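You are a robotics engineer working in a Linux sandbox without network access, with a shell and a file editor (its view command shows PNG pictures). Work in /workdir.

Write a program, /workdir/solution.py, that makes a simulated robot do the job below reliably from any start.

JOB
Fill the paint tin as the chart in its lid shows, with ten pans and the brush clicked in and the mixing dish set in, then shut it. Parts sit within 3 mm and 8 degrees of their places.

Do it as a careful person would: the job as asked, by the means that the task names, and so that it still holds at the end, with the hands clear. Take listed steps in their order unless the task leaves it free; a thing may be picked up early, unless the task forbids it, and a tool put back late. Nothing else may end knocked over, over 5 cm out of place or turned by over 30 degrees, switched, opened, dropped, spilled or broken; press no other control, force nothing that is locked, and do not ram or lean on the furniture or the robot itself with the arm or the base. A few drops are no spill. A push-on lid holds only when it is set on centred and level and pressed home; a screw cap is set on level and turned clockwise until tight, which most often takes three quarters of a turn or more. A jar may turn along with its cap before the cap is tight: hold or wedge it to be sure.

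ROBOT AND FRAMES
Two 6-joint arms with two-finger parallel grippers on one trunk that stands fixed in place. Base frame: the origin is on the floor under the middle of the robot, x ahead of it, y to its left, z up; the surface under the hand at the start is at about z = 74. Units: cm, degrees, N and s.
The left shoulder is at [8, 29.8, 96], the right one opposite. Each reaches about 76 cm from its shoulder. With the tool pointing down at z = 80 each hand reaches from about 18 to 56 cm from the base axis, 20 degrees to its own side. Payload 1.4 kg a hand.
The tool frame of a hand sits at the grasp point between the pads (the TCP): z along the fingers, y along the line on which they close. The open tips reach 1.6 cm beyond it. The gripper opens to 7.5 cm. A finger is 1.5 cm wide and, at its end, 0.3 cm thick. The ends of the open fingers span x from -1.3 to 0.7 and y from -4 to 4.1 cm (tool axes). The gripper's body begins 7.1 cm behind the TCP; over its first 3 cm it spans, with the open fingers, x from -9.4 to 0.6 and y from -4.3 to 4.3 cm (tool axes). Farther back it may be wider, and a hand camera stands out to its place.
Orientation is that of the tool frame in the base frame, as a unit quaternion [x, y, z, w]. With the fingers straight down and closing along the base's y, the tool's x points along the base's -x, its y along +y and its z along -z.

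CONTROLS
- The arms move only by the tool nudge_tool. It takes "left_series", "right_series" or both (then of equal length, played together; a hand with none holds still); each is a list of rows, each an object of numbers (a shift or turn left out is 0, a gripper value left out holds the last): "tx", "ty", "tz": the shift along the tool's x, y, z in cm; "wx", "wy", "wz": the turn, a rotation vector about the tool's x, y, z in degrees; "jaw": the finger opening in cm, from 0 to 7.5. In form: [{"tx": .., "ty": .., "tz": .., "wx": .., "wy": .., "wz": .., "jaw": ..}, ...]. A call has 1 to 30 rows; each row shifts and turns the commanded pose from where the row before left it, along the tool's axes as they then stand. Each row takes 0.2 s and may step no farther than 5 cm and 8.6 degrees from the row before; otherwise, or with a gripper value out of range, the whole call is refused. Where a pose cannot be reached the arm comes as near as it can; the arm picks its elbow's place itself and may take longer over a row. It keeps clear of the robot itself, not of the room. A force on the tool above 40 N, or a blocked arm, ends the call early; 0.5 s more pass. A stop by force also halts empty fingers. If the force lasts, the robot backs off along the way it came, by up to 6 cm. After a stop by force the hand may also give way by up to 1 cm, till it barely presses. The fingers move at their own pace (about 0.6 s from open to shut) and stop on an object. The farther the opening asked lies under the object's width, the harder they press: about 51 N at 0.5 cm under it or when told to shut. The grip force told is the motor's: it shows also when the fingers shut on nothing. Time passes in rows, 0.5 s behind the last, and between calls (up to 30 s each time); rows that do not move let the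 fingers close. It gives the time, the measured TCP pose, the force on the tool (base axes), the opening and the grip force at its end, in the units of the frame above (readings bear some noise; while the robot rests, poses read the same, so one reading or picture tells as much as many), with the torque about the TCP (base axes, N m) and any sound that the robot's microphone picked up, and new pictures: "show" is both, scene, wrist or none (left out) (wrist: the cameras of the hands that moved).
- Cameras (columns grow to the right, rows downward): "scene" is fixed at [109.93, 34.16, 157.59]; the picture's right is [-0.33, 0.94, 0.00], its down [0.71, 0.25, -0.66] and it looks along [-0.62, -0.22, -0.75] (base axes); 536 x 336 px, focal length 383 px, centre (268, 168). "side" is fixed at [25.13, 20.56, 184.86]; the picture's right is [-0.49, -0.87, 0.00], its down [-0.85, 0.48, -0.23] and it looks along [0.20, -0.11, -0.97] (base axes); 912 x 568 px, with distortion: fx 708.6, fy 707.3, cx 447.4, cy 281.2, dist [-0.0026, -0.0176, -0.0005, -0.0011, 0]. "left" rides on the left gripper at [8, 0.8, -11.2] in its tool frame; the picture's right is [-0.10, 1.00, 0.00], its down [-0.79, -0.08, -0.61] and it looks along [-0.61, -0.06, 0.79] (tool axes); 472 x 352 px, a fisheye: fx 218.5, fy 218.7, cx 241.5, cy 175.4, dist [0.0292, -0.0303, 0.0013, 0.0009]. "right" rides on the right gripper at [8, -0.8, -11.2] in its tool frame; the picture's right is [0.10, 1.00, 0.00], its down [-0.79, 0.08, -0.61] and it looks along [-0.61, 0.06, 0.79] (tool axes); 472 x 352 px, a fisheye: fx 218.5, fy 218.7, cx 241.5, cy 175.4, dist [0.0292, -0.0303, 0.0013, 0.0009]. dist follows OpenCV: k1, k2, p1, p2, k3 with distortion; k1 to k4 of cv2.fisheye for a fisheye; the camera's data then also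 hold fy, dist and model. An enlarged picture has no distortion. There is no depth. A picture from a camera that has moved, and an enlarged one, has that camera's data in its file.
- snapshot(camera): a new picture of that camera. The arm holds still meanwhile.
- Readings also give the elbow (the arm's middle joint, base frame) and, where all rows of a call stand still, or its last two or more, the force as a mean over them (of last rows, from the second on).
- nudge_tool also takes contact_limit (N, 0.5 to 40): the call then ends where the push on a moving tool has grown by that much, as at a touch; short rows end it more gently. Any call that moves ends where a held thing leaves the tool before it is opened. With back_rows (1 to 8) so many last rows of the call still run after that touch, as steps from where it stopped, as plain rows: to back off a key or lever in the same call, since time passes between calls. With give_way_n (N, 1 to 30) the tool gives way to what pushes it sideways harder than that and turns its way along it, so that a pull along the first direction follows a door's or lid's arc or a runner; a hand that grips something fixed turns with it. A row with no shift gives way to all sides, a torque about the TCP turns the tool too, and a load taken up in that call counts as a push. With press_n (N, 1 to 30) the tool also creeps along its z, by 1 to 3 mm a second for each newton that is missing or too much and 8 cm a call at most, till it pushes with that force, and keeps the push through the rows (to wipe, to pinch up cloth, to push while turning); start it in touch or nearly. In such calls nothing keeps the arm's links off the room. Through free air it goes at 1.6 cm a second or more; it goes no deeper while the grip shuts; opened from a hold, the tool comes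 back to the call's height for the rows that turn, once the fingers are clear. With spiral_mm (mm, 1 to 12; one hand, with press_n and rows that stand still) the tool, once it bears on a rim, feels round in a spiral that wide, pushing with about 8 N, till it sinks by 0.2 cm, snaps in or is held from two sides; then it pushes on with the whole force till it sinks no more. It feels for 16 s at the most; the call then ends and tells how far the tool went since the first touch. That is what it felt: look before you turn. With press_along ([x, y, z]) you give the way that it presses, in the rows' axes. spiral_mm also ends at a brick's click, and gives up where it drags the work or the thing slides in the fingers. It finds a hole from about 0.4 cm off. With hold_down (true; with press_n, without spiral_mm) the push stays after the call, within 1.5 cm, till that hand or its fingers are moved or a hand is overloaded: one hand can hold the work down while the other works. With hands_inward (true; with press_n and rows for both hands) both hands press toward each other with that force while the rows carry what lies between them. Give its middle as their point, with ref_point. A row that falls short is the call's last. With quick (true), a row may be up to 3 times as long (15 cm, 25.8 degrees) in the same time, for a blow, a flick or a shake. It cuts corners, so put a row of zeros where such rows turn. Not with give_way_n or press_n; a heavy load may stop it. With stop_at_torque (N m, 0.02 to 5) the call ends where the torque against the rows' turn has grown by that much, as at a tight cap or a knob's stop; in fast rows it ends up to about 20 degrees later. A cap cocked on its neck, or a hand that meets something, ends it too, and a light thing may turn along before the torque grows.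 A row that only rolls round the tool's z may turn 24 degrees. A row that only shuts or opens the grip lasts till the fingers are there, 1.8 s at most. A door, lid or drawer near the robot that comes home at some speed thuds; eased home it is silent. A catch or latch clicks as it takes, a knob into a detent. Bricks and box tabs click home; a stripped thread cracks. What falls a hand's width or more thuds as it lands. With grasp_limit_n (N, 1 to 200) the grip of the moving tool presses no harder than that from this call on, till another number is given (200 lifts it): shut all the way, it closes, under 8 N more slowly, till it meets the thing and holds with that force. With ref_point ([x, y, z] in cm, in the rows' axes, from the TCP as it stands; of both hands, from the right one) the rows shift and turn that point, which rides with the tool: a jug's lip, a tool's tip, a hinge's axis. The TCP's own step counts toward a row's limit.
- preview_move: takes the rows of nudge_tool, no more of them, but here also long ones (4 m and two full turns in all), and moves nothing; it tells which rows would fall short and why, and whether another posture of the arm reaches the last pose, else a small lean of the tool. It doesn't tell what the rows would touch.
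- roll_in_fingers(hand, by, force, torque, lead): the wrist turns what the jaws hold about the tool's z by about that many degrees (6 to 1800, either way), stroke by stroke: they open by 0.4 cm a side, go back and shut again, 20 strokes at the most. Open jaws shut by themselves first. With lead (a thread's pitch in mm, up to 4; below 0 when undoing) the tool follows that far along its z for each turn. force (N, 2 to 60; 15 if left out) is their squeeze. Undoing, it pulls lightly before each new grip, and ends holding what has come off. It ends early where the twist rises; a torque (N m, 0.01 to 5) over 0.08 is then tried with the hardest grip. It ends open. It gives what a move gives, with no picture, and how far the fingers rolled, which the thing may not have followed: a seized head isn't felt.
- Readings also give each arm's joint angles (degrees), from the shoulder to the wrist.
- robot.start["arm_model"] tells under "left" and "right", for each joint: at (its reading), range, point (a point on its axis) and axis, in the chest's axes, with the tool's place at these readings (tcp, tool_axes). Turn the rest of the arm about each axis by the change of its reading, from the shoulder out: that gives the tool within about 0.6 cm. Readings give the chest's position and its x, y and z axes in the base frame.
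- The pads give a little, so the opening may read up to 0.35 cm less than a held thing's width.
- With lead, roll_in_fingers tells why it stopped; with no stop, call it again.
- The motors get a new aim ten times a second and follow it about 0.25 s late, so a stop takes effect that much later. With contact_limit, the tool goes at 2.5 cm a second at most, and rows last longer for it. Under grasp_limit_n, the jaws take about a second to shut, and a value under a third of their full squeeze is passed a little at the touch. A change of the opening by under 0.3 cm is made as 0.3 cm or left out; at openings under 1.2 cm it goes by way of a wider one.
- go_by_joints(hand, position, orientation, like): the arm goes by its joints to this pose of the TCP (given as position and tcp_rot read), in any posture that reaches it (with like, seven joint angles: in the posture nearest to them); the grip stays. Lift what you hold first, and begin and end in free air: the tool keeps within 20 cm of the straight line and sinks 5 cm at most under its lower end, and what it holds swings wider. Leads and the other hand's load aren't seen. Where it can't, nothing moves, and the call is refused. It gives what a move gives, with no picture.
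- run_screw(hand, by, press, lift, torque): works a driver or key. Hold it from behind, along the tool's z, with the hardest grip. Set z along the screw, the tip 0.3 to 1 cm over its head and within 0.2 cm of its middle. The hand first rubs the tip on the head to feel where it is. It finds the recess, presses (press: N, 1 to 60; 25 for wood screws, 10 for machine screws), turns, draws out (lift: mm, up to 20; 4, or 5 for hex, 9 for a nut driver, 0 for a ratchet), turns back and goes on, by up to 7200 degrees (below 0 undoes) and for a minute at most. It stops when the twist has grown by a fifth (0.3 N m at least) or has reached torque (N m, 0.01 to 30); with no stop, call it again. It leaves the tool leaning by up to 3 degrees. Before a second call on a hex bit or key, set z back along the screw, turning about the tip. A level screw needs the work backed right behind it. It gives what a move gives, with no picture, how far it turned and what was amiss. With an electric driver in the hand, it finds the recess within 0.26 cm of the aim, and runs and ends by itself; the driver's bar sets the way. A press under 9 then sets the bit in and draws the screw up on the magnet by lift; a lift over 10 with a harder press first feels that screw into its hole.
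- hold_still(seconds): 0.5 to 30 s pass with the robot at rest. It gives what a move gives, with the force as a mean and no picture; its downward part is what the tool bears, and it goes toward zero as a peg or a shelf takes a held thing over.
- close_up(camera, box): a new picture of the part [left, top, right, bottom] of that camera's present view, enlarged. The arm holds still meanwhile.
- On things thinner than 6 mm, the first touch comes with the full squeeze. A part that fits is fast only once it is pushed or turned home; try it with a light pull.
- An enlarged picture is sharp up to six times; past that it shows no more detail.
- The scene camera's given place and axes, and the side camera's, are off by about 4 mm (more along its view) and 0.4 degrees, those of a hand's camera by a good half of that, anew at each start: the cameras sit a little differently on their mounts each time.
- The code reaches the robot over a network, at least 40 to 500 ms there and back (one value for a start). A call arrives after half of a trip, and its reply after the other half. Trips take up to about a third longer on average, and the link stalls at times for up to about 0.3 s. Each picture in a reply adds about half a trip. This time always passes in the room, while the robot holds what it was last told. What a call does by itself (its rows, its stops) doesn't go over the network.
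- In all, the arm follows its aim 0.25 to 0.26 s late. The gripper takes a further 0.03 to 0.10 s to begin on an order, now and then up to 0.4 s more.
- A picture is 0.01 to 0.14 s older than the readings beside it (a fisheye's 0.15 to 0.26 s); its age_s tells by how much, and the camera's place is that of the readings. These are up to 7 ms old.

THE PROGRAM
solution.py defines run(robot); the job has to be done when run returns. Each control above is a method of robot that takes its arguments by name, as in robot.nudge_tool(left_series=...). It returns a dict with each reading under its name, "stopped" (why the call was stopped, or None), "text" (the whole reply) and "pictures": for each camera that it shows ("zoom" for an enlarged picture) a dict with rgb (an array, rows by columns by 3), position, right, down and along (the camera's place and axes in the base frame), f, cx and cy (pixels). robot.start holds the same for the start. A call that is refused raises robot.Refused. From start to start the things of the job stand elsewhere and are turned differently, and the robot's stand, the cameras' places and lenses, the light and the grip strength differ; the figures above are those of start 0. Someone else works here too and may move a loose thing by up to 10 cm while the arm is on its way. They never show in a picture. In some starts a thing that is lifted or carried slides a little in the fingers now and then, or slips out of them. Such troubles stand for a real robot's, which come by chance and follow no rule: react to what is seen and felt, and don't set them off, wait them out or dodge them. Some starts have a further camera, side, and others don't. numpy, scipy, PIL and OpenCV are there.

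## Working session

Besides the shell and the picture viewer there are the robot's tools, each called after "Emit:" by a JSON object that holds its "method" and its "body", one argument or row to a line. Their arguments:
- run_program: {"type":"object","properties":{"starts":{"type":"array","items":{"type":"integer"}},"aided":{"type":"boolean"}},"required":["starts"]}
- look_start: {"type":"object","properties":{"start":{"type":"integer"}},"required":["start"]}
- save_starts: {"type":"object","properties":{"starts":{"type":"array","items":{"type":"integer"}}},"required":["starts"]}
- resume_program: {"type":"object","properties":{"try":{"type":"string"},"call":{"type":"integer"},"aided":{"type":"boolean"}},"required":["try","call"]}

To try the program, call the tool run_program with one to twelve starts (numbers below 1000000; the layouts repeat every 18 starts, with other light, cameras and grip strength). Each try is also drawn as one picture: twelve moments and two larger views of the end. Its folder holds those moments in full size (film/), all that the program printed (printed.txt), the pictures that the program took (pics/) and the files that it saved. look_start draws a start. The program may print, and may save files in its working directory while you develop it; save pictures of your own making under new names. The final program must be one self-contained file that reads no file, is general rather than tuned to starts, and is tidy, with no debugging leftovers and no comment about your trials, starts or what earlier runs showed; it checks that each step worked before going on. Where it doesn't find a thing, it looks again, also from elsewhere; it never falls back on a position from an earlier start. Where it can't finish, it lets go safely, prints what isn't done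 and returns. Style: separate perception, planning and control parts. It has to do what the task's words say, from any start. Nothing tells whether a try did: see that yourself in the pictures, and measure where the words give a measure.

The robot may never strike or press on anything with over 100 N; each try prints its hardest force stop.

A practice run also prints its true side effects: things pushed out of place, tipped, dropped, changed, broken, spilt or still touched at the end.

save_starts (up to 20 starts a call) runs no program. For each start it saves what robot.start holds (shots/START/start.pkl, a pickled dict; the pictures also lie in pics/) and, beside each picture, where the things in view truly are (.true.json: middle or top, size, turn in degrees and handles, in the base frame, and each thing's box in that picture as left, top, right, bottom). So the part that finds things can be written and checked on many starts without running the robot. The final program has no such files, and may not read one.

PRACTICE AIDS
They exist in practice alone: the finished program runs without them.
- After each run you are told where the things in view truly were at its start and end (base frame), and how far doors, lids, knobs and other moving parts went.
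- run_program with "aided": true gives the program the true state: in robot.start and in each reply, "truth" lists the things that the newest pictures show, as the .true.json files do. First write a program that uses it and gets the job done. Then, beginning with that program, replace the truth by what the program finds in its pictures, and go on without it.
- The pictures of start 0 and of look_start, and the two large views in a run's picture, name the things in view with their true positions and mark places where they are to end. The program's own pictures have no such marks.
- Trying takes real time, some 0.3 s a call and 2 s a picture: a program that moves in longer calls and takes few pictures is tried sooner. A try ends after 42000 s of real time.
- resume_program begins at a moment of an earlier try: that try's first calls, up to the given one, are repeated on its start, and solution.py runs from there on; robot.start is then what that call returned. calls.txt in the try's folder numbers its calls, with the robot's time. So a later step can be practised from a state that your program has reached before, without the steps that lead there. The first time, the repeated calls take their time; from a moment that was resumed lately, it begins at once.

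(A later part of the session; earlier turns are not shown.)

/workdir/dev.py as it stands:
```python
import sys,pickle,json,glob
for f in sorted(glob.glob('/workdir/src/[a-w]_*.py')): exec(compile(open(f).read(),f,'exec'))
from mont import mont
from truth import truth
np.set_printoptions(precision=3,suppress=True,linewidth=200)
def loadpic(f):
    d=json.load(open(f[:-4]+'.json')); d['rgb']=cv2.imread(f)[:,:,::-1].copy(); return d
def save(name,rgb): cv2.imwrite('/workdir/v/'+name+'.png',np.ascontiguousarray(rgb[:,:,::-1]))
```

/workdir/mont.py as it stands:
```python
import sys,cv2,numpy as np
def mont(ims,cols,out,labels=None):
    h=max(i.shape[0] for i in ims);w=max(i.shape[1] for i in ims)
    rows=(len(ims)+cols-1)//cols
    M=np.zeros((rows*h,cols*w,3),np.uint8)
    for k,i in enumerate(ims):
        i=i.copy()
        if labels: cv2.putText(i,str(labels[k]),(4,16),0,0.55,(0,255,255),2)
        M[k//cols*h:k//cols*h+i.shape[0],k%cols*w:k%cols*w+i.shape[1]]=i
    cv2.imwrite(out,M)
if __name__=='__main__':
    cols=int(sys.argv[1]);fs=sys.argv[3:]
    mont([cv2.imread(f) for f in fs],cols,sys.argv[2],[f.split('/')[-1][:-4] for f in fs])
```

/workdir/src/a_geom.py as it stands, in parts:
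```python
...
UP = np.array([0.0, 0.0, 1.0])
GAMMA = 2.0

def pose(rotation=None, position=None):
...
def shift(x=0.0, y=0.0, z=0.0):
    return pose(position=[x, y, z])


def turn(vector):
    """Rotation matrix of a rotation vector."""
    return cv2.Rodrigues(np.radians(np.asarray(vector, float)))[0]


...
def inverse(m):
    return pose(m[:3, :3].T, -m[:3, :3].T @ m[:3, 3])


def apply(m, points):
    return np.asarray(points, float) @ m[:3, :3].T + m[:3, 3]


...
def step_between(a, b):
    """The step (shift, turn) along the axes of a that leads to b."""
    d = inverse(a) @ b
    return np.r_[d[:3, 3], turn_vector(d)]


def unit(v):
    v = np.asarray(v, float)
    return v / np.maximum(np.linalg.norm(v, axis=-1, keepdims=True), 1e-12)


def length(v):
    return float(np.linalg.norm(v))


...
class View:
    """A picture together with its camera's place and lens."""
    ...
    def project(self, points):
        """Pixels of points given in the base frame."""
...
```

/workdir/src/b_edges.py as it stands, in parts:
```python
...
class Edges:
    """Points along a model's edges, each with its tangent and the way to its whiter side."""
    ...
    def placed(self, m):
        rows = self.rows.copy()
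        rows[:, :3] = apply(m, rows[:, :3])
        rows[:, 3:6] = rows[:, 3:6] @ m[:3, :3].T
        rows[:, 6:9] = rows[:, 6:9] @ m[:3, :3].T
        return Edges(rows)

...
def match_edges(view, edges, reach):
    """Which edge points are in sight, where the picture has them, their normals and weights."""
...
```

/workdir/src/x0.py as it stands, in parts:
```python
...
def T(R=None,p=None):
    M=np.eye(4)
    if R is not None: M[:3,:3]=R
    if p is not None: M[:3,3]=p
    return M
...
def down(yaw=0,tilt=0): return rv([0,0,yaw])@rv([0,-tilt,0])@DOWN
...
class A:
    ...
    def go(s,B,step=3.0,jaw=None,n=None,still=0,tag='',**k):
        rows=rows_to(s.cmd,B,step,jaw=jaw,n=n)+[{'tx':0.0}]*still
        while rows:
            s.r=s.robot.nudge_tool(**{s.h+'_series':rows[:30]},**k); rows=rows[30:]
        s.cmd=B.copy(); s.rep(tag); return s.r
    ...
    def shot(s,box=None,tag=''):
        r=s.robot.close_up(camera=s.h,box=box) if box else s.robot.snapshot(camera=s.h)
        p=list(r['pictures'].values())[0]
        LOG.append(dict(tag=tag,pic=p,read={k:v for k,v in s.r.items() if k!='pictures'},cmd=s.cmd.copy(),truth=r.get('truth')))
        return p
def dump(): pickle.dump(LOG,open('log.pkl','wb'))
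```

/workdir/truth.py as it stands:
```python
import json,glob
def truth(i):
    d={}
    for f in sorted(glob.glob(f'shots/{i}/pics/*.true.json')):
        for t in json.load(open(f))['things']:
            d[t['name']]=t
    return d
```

View /workdir/v/m.png

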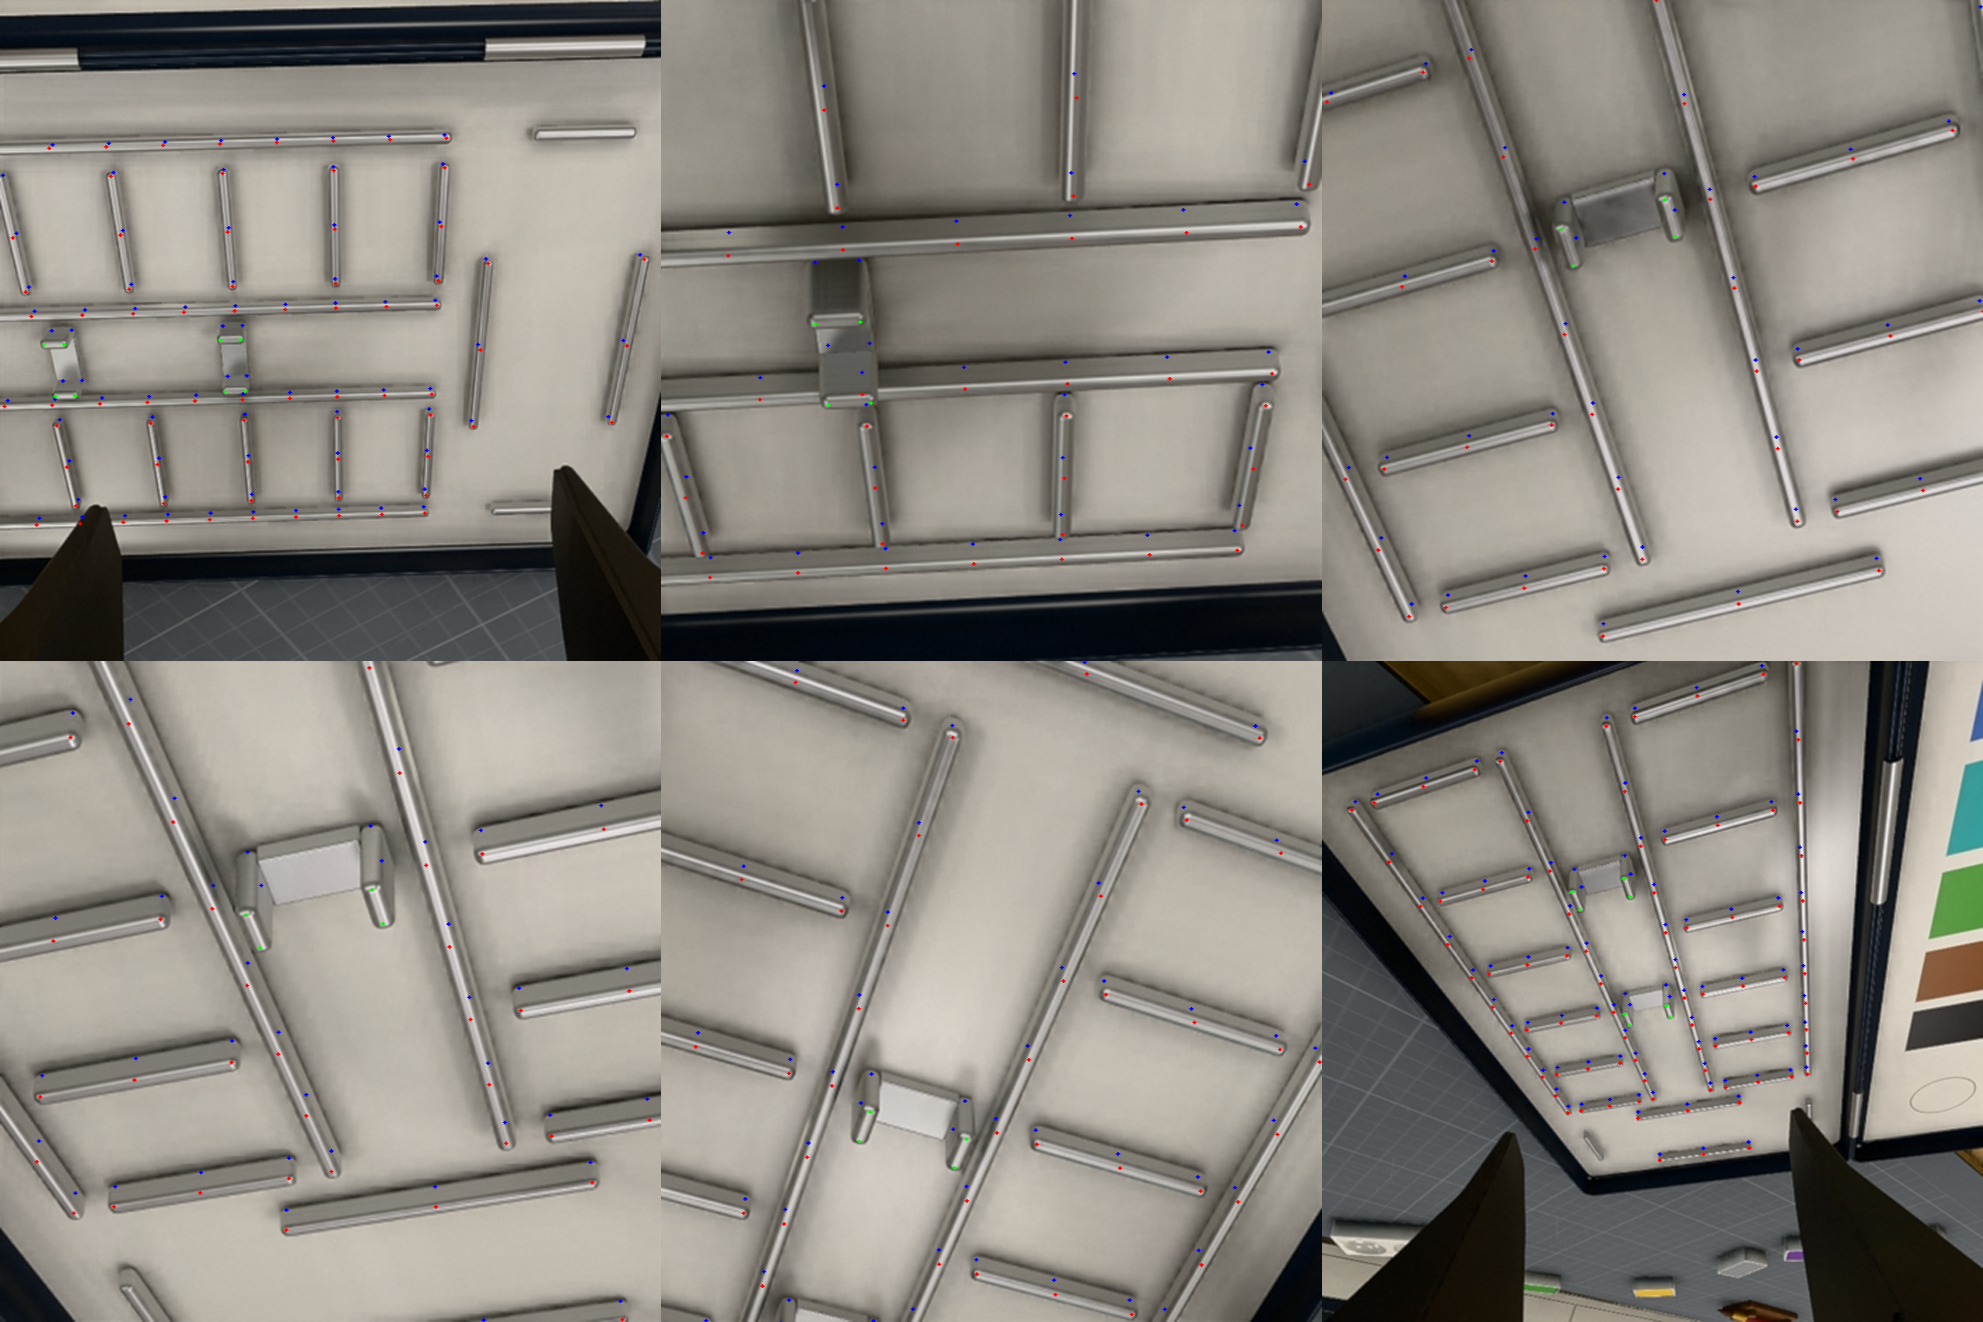

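```bash
cd /workdir && sed -i 's/^GAMMA = 2.0/GAMMA = 1.6/' src/a_geom.py
cat src/x0.py > solution.py; cat >> solution.py <<'E'
def run(robot):
    a=A(robot,'left'); b=A(robot,'right')
    a.go(T(down(0),[28,-2+8,86]),still=2)
    a.go(T(down(0),[28,6,80]),still=2)
    for j in (7.5,6,4.5,3,1.5,0):
        a.go(a.cmd,jaw=j,still=4,tag='jaw')
        a.shot(None,'jaw')
        a.shot([166,110,316,260],'jaw')
    a.go(T(down(0),[28,6,84]),jaw=3,still=2)
    b.go(T(down(90,25),[28,-14,90]),still=2)
    b.go(T(down(90,35),[28,-7,82]),still=2)
    b.shot(None,'other'); b.shot([181,120,301,240],'other')
    b.go(T(down(90,35),[28,-14,90]),still=2)
    a.go(T(down(-70),[28,6,84]),jaw=3,still=2)
    b.go(T(down(90,35),[28,-11,82]),still=2)
    b.shot(None,'other'); b.shot([181,120,301,240],'other')
    dump()
E
```

```text
(no output)
```

Emit:
{"method": "run_program", "body": {
  "starts": [9]
}}

```text
start 9: the program ran to its end; ended at 42 s after 30 calls; force stops 0; side effects: none; picture: runs/005_start9/film.png
truly, at the start (base frame, cm): paint tin middle [52.9, 8.9, 75.4], turned 91.0 degrees; mixing dish middle [39.7, 35.2, 75.3], turned 6.0 degrees; yellow paint pan middle [64.1, 15.9, 75.3], turned -16.0 degrees; orange paint pan middle [60.0, -9.3, 75.3], turned 17.0 degrees; red paint pan middle [51.3, 40.2, 75.3], turned -154.0 degrees; pink paint pan middle [42.1, -5.8, 75.3], turned 121.0 degrees; purple paint pan middle [53.2, 45.4, 75.3], turned 10.0 degrees; blue paint pan middle [42.6, -20.1, 75.3], turned -93.0 degrees; teal paint pan middle [59.7, -28.4, 75.3], turned 67.0 degrees; green paint pan middle [58.3, 20.8, 75.3], turned 96.0 degrees; brown paint pan middle [62.5, -22.9, 75.3], turned 54.0 degrees; black paint pan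 middle [66.3, 32.8, 75.3], turned -140.0 degrees; pocket brush middle [62.7, 41.8, 75.8], turned -89.0 degrees; white paint pan middle [48.3, -23.4, 75.3], turned -90.0 degrees; paint tin lid middle [41.1, 8.7, 75.4], turned to 180.0 degrees (shut 0.0, open 180.0); grey paint pan middle [54.8, 29.8, 75.3], turned -79.0 degrees
truly, at the end (base frame, cm): paint tin middle [52.9, 8.9, 75.4], turned 91.0 degrees; mixing dish middle [39.7, 35.2, 75.3], turned 6.0 degrees; yellow paint pan middle [64.1, 15.9, 75.3], turned -16.0 degrees; orange paint pan middle [60.0, -9.3, 75.3], turned 17.0 degrees; red paint pan middle [51.3, 40.2, 75.3], turned -154.0 degrees; pink paint pan middle [42.1, -5.8, 75.3], turned 121.0 degrees; purple paint pan middle [53.2, 45.4, 75.3], turned 10.0 degrees; blue paint pan middle [42.6, -20.1, 75.3], turned -93.0 degrees; teal paint pan middle [59.7, -28.4, 75.3], turned 67.0 degrees; green paint pan middle [58.3, 20.8, 75.3], turned 96.0 degrees; brown paint pan middle [62.5, -22.9, 75.3], turned 54.0 degrees; black paint pan middle [66.3, 32.8, 75.3], turned -140.0 degrees; pocket brush middle [62.7, 41.8, 75.8], turned -89.0 degrees; paint tin lid middle [41.1, 8.7, 75.4], turned to 180.0 degrees (shut 0.0, open 180.0); white paint pan middle [48.3, -23.4, 75.3], turned -90.0 degrees; grey work mat middle [55.1, 6.5, 74.4], turned -89.0 degrees
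truly, parts that move: paint tin lid turns from 0 (shut) to 180 (open) degrees: 180 at the start, 180 to 180 on the way, 180 at the end
 t=2.8 cmd [28.  6. 86.] err [-0.16  0.45  0.04] [-0.11  0.69 -0.57] F [-2.7, 3.6, 1.0] w 7.51 
 t=4.4 cmd [28.  6. 80.] err [ 0.23 -0.04  0.37] [-0.69  0.   -0.46] F [0.7, 0.8, 1.9] w 7.51 
jaw t=6.3 cmd [28.  6. 80.] err [ 0.22 -0.04  0.36] [-0.69  0.   -0.46] F [1.3, 0.2, 1.4] w 7.51 
jaw t=9.6 cmd [28.  6. 80.] err [ 0.27 -0.1   0.31] [-0.8  -0.23 -0.34] F [2.1, -0.3, 0.1] w 5.98 
jaw t=12.9 cmd [28.  6. 80.] err [ 0.23 -0.08  0.29] [-0.8  -0.11 -0.34] F [-0.9, 1.0, 1.1] w 4.49 
jaw t=16.2 cmd [28.  6. 80.] err [ 0.25 -0.09  0.28] [-0.8  -0.23 -0.34] F [-0.3, -0.4, 0.9] w 2.99 
jaw t=19.5 cmd [28.  6. 80.] err [ 0.19 -0.07  0.25] [-0.69 -0.11 -0.34] F [-1.4, 0.9, 1.1] w 1.5 
jaw t=22.8 cmd [28.  6. 80.] err [ 0.21 -0.09  0.24] [-0.8  -0.11 -0.23] F [0.6, 0.2, 1.5] w 0.0 
 t=25.6 cmd [28.  6. 84.] err [-0.11  0.29 -0.77] [ 0.23  1.03 -0.23] F [0.7, -0.3, -2.4] w 2.99 
 t=29.8 cmd [ 28. -14.  90.] err [ 0.48 -0.15  0.57] [-0.5  -0.74 -1.16] F [0.1, -0.1, 2.0] w 7.51 
 t=31.8 cmd [28. -7. 82.] err [ 0.75 -0.25  0.5 ] [-0.44 -1.33 -0.08] F [1.5, -0.2, 1.5] w 7.51 
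 t=35.1 cmd [ 28. -14.  90.] err [-0.19 -0.26 -0.6 ] [-1.13  0.53 -0.6 ] F [-0.7, 1.5, -1.8] w 7.51 
 t=38.6 cmd [28.  6. 84.] err [ 0.15 -0.15  0.27] [-0.73 -0.05  1.35] F [2.0, -1.4, 0.9] w 2.99 
 t=40.5 cmd [ 28. -11.  82.] err [0.02 0.2  0.52] [ 0.82 -0.48  0.7 ] F [0.6, -1.0, 2.4] w 7.51
```

```bash
cd /workdir && python3 -c "
import pickle,cv2,numpy as np
from mont import mont
L=pickle.load(open('runs/005_start9/log.pkl','rb'))
g=lambda i:((L[i]['pic']['rgb'][:,:,::-1]/255.)**.6*255).astype(np.uint8)
I=[1,7,11,12,13,15]
mont([g(i) for i in I],3,'v/m.png',I)
"
```

```text
(no output)
```

View /workdir/v/m.png

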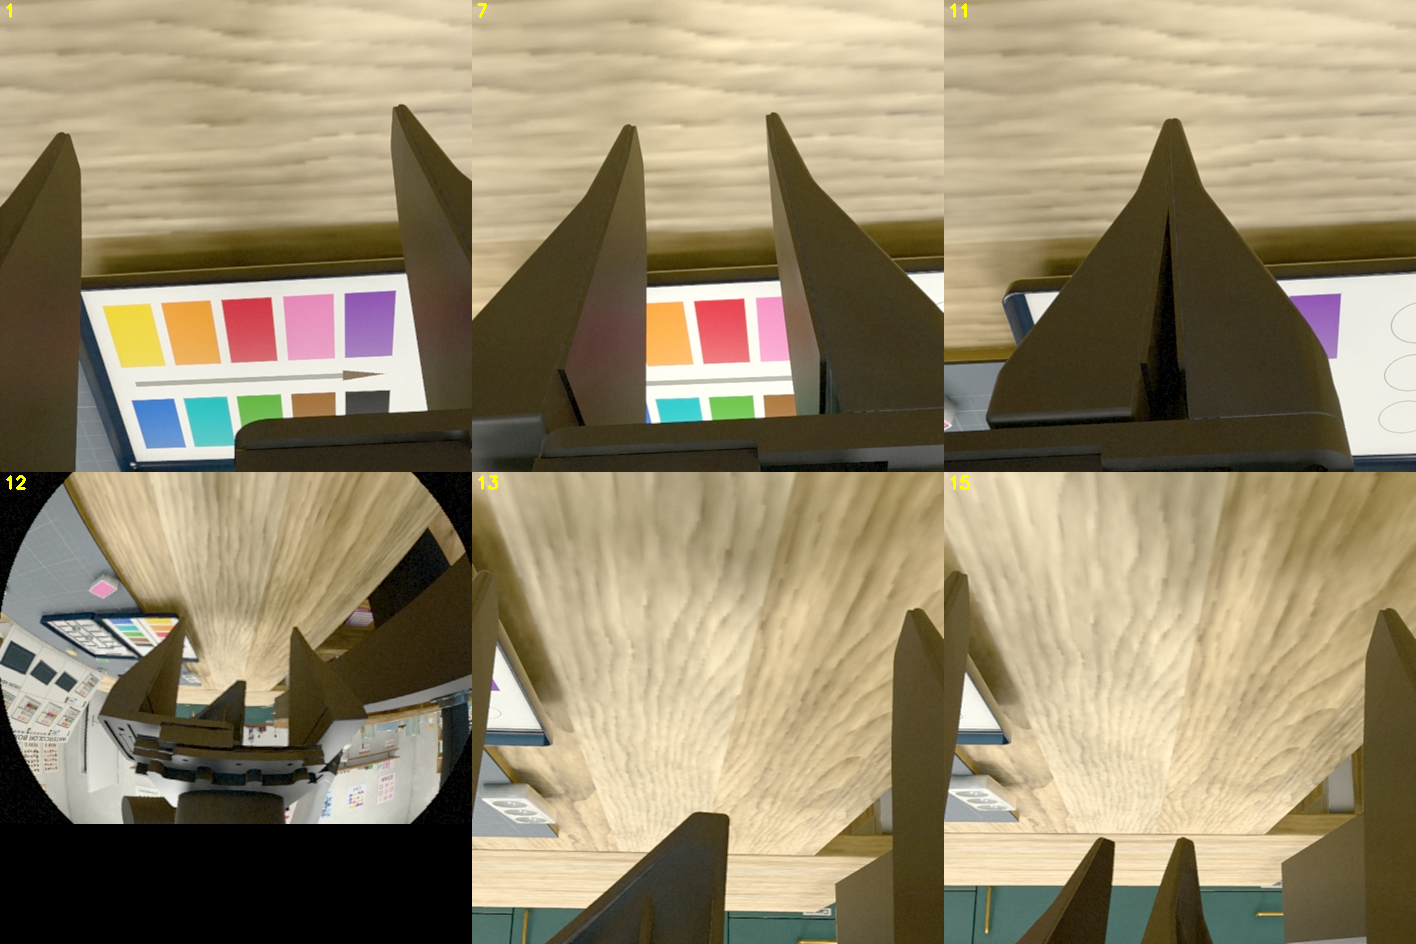

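```bash
cd /workdir && cat > src/h_kin.py <<'E'
# =============================================================================
# Planning: the arm's kinematics
# =============================================================================

MOVING_JOINTS = [0, 1, 3, 4, 5, 6]


class Kinematics:
    """One arm's forward and inverse kinematics, from the model that the robot gives."""

    def __init__(self, start, hand):
        model = start["arm_model"][hand]
        chest = pose(np.array(start["chest axes"]).T, start["chest position"])
        self.home = np.array(model["at"])[MOVING_JOINTS]
        self.low, self.high = np.array(model["range"])[MOVING_JOINTS].T
        self.points = apply(chest, np.array(model["point"])[MOVING_JOINTS])
        self.axes = unit(np.array(model["axis"])[MOVING_JOINTS] @ chest[:3, :3].T)
        u, _, vt = np.linalg.svd(np.array(model["tool_axes"]).T)
        self.tool = chest @ pose(u @ vt, model["tcp"])
        self.shoulder = self.points[0]

    def chain(self, joints):
        """The tool's pose, and a point on and the direction of each joint's axis."""
        rotation, offset = np.eye(3), np.zeros(3)
        points, axes = np.empty((6, 3)), np.empty((6, 3))
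        for i in range(6):
            points[i], axes[i] = rotation @ self.points[i] + offset, rotation @ self.axes[i]
            rotation = rotation @ turn(self.axes[i] * (joints[i] - self.home[i]))
            offset = points[i] - rotation @ self.points[i]
        return pose(rotation, offset) @ self.tool, points, axes

    def forward(self, joints):
        return self.chain(joints)[0]

    def jacobian(self, joints, point=None):
        """Shift (of the TCP or a given point) and turn in base axes, per degree of each joint."""
        tool, points, axes = self.chain(joints)
        lever = (tool[:3, 3] if point is None else point) - points
        return np.vstack([np.radians(np.cross(axes, lever)).T, axes.T])

    def solve(self, target, seed):
        """The joints for a pose, in the posture of seed; None if the arm is too short."""
        joints = np.array(seed, float)
        for _ in range(40):
            tool, points, axes = self.chain(joints)
            miss = np.r_[target[:3, 3] - tool[:3, 3],
                         np.degrees(cv2.Rodrigues(target[:3, :3] @ tool[:3, :3].T)[0].ravel())]
            if length(miss) < 1e-3:
                return joints
            jacobian = np.vstack([np.radians(np.cross(axes, tool[:3, 3] - points)).T, axes.T])
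            step = np.linalg.solve(jacobian.T @ jacobian + 1e-5 * np.eye(6), jacobian.T @ miss)
            joints += step / max(1.0, np.abs(step).max() / 25)
            joints[2] = min(joints[2], 177.0)
        return None

    def margin(self, joints):
        """How many degrees the nearest joint is from its limit."""
        if joints is None:
            return -90.0
        return float(np.minimum(joints - self.low, self.high - joints).min())

E
cat > t4.py <<'E'
from dev import *
st=pickle.load(open('shots/0/start.pkl','rb'))
K=Kinematics(st,'left')
L=pickle.load(open('runs/004_start0/log.pkl','rb'))
def meas(r,h): return pose(Rotation.from_quat(r[h+'_tcp_rot']).as_matrix(),r[h+'_position'])
ms=[]
for l in L:
    if 'dist' not in l['pic']: continue
    r=l['read']; q=np.array(r['left_joint angles'])[MOVING_JOINTS]; M=meas(r,'left')
    q2=K.solve(M,q); qc=K.solve(l['cmd'],q)
    J=K.jacobian(q); W=np.r_[r['left_contact_force'],r['left_moment']]
    tau=np.degrees(J[:3].T@W[:3])/100+J[3:].T@W[3:]
    print(q.round(0),step_between(K.forward(q),M)[:3].round(2),'dq',(qc-q2).round(2),'tau',tau.round(2))
    ms.append(inverse(M)@View(l['pic']).pose)
print(np.mean(ms,0))
for h in ('left','right'):
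    ms=[]
    for i in range(18):
        st=pickle.load(open(f'shots/{i}/start.pkl','rb')); ms.append(inverse(meas(st,h))@View(st['pictures'][h]).pose)
    print(h,np.mean(ms,0).round(4).tolist(),np.std(ms,0).max())
print(Kinematics(st,'right').chain(np.array([0,0,90,0,90,0.])))
E
python3 t4.py
```

```text
[22. 46. 74. 59. 90. -9.] [ 0.01 -0.01 -0.03] dq [ 0.28  0.87  0.43 -0.38  0.   -0.62] tau [-0.04 -0.08 -0.04  0.04 -0.01  0.02]
[ 22.  28. 114.  14.  86.  -9.] [ 0.03  0.01 -0.01] dq [-0.5   0.81  0.21 -0.46 -0.86 -0.67] tau [ 0.06 -0.78 -0.48 -0.04  0.    0.08]
[17. 40. 85. 55. 91. 61.] [ 0.04 -0.03 -0.07] dq [-0.39  0.69  0.71 -0.77 -0.67  0.41] tau [-0.07 -0.39 -0.25  0.03  0.07 -0.05]
[ 27.  34. 100.  37. 113.  70.] [ 0.01 -0.01 -0.03] dq [ 0.2   0.55  0.65 -0.78  0.92  0.48] tau [-0.32 -0.58 -0.35  0.03  0.14 -0.09]
[ 24.  38.  90.  49.  81. -76.] [ 0.03 -0.01 -0.01] dq [-0.29  0.75  0.37 -0.4  -0.56 -0.56] tau [ 0.39 -0.64 -0.64 -0.21 -0.1   0.03]
[ 33.  22. 117.  44.  98. -67.] [-0.03 -0.02 -0.02] dq [ 0.2   0.69  0.44 -0.34  0.77  0.54] tau [-0.19 -0.38 -0.22  0.11  0.14 -0.05]
[ 21.  34.  98.  57.  92. -12.] [ 0.02 -0.03 -0.01] dq [-0.49  0.74  0.29 -0.19 -0.64  0.45] tau [ 0.26 -0.5  -0.4   0.06 -0.02 -0.  ]
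[-10.  54.  68.  57.  91. -11.] [ 0.02 -0.06 -0.01] dq [-0.12  1.09  0.07 -0.22 -0.64  0.57] tau [ 0.12 -0.82 -0.43  0.07  0.04 -0.06]
[ -6.  34. 106.  26. 116.  61.] [-0.01 -0.06 -0.08] dq [ 0.38  0.91  0.13 -0.28  0.91  0.49] tau [-0.44 -0.96 -1.03 -0.38  0.26 -0.04]
[-23.  38. 100.  12.  89.  -2.] [-0.01  0.   -0.03] dq [-0.21  1.11  0.03 -0.67 -0.7  -0.93] tau [-0.04 -0.59 -0.47 -0.14  0.07 -0.  ]
[-17.  59.  55.  36.  82. -14.] [-0.05 -0.05 -0.04] dq [ 0.21  1.45 -0.79 -0.04 -0.87 -0.92] tau [-0.51 -0.67 -0.55 -0.23  0.17  0.02]
[12. 66. 42. 41. 85. -8.] [ 0.06 -0.03 -0.02] dq [ 0.03  1.55 -0.66 -0.17  0.57  0.39] tau [-0.17 -1.03 -0.43  0.08  0.02 -0.09]
[[ -0.098  -0.787  -0.61    7.938]
 [  0.995  -0.077  -0.06    0.775]
 [  0.     -0.612   0.79  -11.148]
 [  0.      0.      0.      1.   ]]
left [[-0.097, -0.7872, -0.609, 7.9408], [0.9953, -0.0768, -0.0592, 0.7652], [-0.0002, -0.6118, 0.791, -11.153], [0.0, 0.0, 0.0, 1.0]] 0.030402976807987824
right [[0.0972, -0.7871, -0.6091, 7.9339], [0.9953, 0.0765, 0.06, -0.801], [-0.0006, -0.612, 0.7909, -11.3247], [0.0, 0.0, 0.0, 1.0]] 0.08092989701919319
(array([[  0.   ,  -0.   ,   1.   ,  56.549],
       [ -0.   ,   1.   ,   0.   , -29.989],
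       [ -1.   ,  -0.   ,   0.   , 123.999],
       [  0.   ,   0.   ,   0.   ,   1.   ]]), array([[  6.03 , -29.99 ,  91.91 ],
       [  8.029, -29.99 ,  96.   ],
       [  8.033, -29.99 , 122.402],
       [ 32.527, -29.989, 128.394],
       [ 39.924, -29.985, 132.347],
       [ 43.448, -29.995, 128.395]]), array([[ 0.,  0.,  1.],
       [ 0.,  1.,  0.],
       [ 0.,  1.,  0.],
       [ 0.,  1., -0.],
       [ 0., -0., -1.],
       [ 1., -0.,  0.]]))
```

```bash
cd /workdir
cat > t5.py <<'E'
from dev import *
def meas(r,h): return pose(Rotation.from_quat(r[h+'_tcp_rot']).as_matrix(),r[h+'_position'])
L=pickle.load(open('runs/005_start9/log.pkl','rb'))
MOUNT=np.array([[-0.097, -0.7872, -0.609, 7.9408], [0.9953, -0.0768, -0.0592, 0.7652], [-0.0002, -0.6118, 0.791, -11.153], [0.0, 0.0, 0.0, 1.0]])
u,_,vt=np.linalg.svd(MOUNT[:3,:3]);MOUNT[:3,:3]=u@vt
V=[]
for l in L[:12]:
    v=View(l['pic']); v.pose=MOUNT.copy(); V.append((v,l['read']['left_grip_width']))
P0=dict(t0=.15,k=.2,d1=1.8,k2=.55,xe=-.4,s=.85,y0=0.,ky=0.,zt=1.6,kx=0.,cx=0.,cy=0.,cz=0.)
def model(jaw,P):
    e=Edges(); eye=MOUNT[:3,3]
    for s in (-1,1):
        yi=lambda d:s*(jaw/2+P['y0']+P['ky']*d)
        yo=lambda d:s*(jaw/2+P['t0']+P['k']*min(d,P['d1'])+P['k2']*max(0,d-P['d1']))
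        for a,b,n in ((.25,1.4,8),(2.6,4.2,8)):
            e.add([.6+P['kx']*a,yo(a),1.6-a],[.6+P['kx']*b,yo(b),1.6-b],[0,s,0],n)
        vis=(s*(jaw/2)-eye[1])*s>0.6
        e.add([.6,s*(jaw/2+.04),P['zt']],[.6,s*(jaw/2+.11),P['zt']],[0,0,1],2)
        if jaw>1:
            if vis:
                e.add([P['xe']-P['s']*.3,yi(.3),1.6-.3],[P['xe']-P['s']*3,yi(3),1.6-3],[0,-s,0],14)
                e.add([.4,yi(0),1.6],[P['xe']+.2,yi(0),1.6],[0,-s,0],5)
    return e.placed(shift(P['cx'],P['cy'],P['cz']))
P=dict(P0);keys=[k for k in P if k not in('kx',)]
for reach in (10,8,6,4,3,2,2):
    M=[]
    for v,jaw in V[1::2]:
        e=model(jaw,P)
        seen,spots,nrm,w=match_edges(v,e,reach)
        dr={k:(model(jaw,{**P,k:P[k]+1e-4}).points[seen]-e.points[seen])/1e-4 for k in keys}
        M.append((v,e.points[seen],dr,spots,nrm,w))
    def res(x):
        return np.concatenate([np.sum((v.project(pts+sum(dr[k]*x[j] for j,k in enumerate(keys)))-spots)*nrm,1)*w for v,pts,dr,spots,nrm,w in M]+[np.array([(x[j]+P[k]-P0[k])*(2 if k not in('zt',) else 10) for j,k in enumerate(keys)])])
    r=least_squares(res,np.zeros(len(keys)),loss='cauchy',f_scale=reach/4)
    for j,k in enumerate(keys): P[k]+=r.x[j]
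print({k:round(float(v),3) for k,v in P.items()},np.median(abs(r.fun)),np.percentile(abs(r.fun),90))
ims=[]
for v,jaw in V[1::2][::2]+V[-1:]:
    S=2;im=cv2.resize(v.rgb,None,fx=S,fy=S,interpolation=cv2.INTER_CUBIC)
    for p in (v.project(model(jaw,P).points)+.5)*S-.5: cv2.circle(im,tuple((p*16).astype(int)),20,(255,0,0),-1,cv2.LINE_AA,4)
    ims.append(im[180:560,:,::-1])
mont(ims,2,'v/m.png')
E
python3 t5.py
```

```text
{'t0': 0.271, 'k': 0.178, 'd1': 1.934, 'k2': 0.148, 'xe': -0.786, 's': 0.719, 'y0': 0.015, 'ky': 0.016, 'zt': 1.467, 'kx': 0.0, 'cx': 0.065, 'cy': -0.161, 'cz': -0.012} 0.11894736315867947 0.7588500772652393
```

View /workdir/v/m.png

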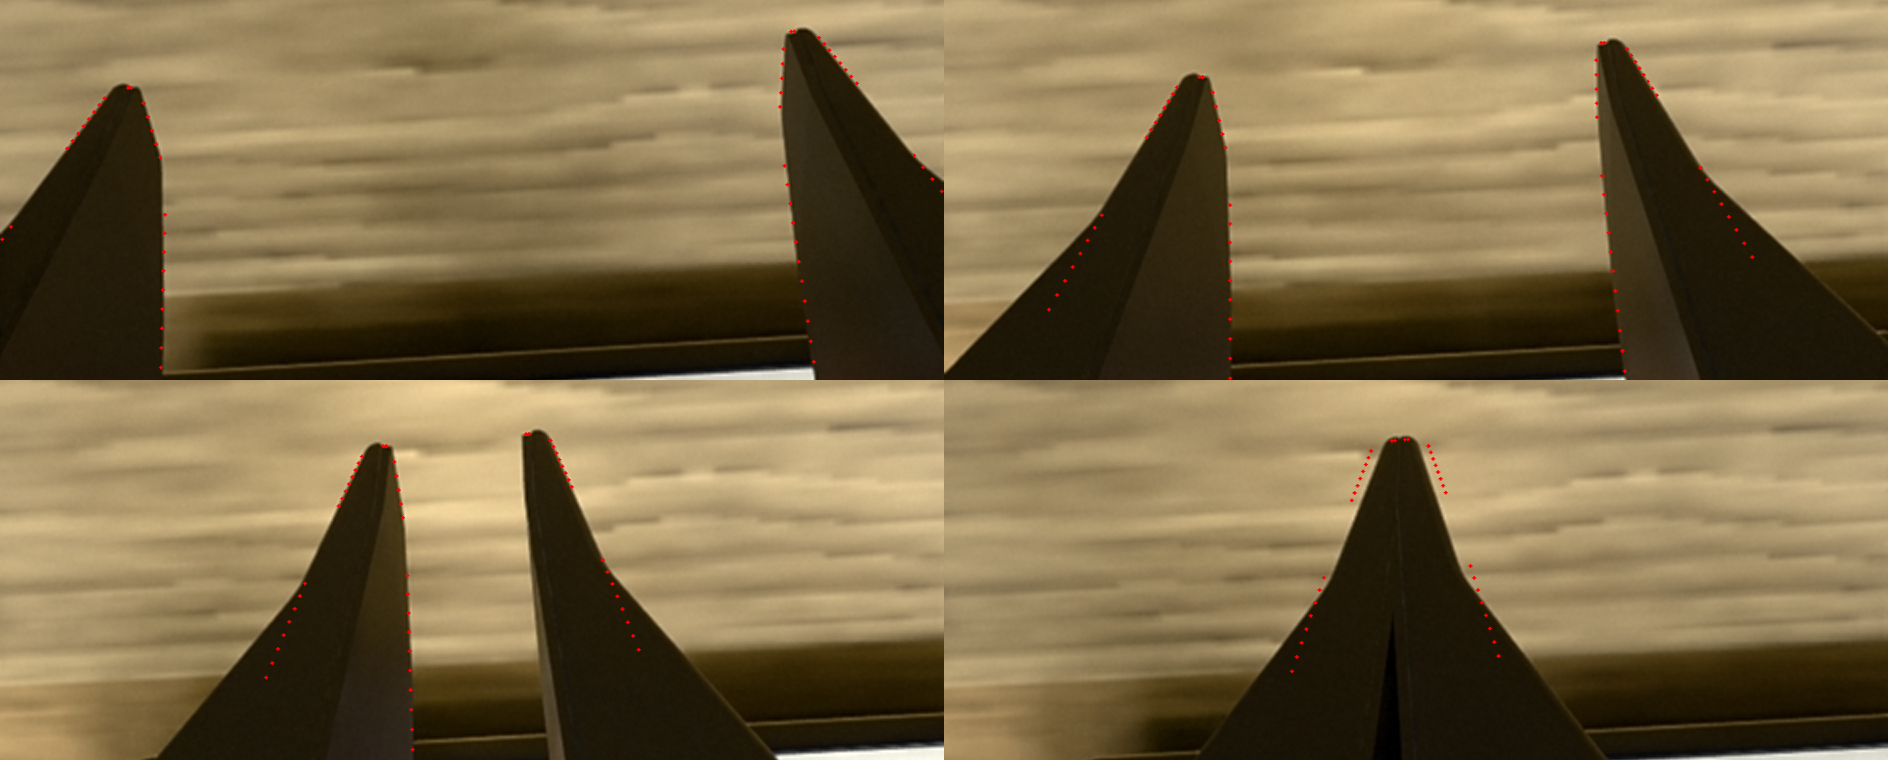

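```bash
cd /workdir && python3 -c "
import pickle,cv2,numpy as np
from mont import mont
L=pickle.load(open('runs/004_start0/log.pkl','rb'))
g=lambda i,x,y,w,h,s:cv2.resize(L[i]['pic']['rgb'][y:y+h,x:x+w,::-1],None,fx=s,fy=s,interpolation=cv2.INTER_CUBIC)
mont([g(20,100,90,300,150,3),g(22,100,90,300,210,3),g(28,110,90,300,250,2.5),g(26,20,150,400,160,2.25)],2,'v/m.png')
"
```

```text
(no output)
```

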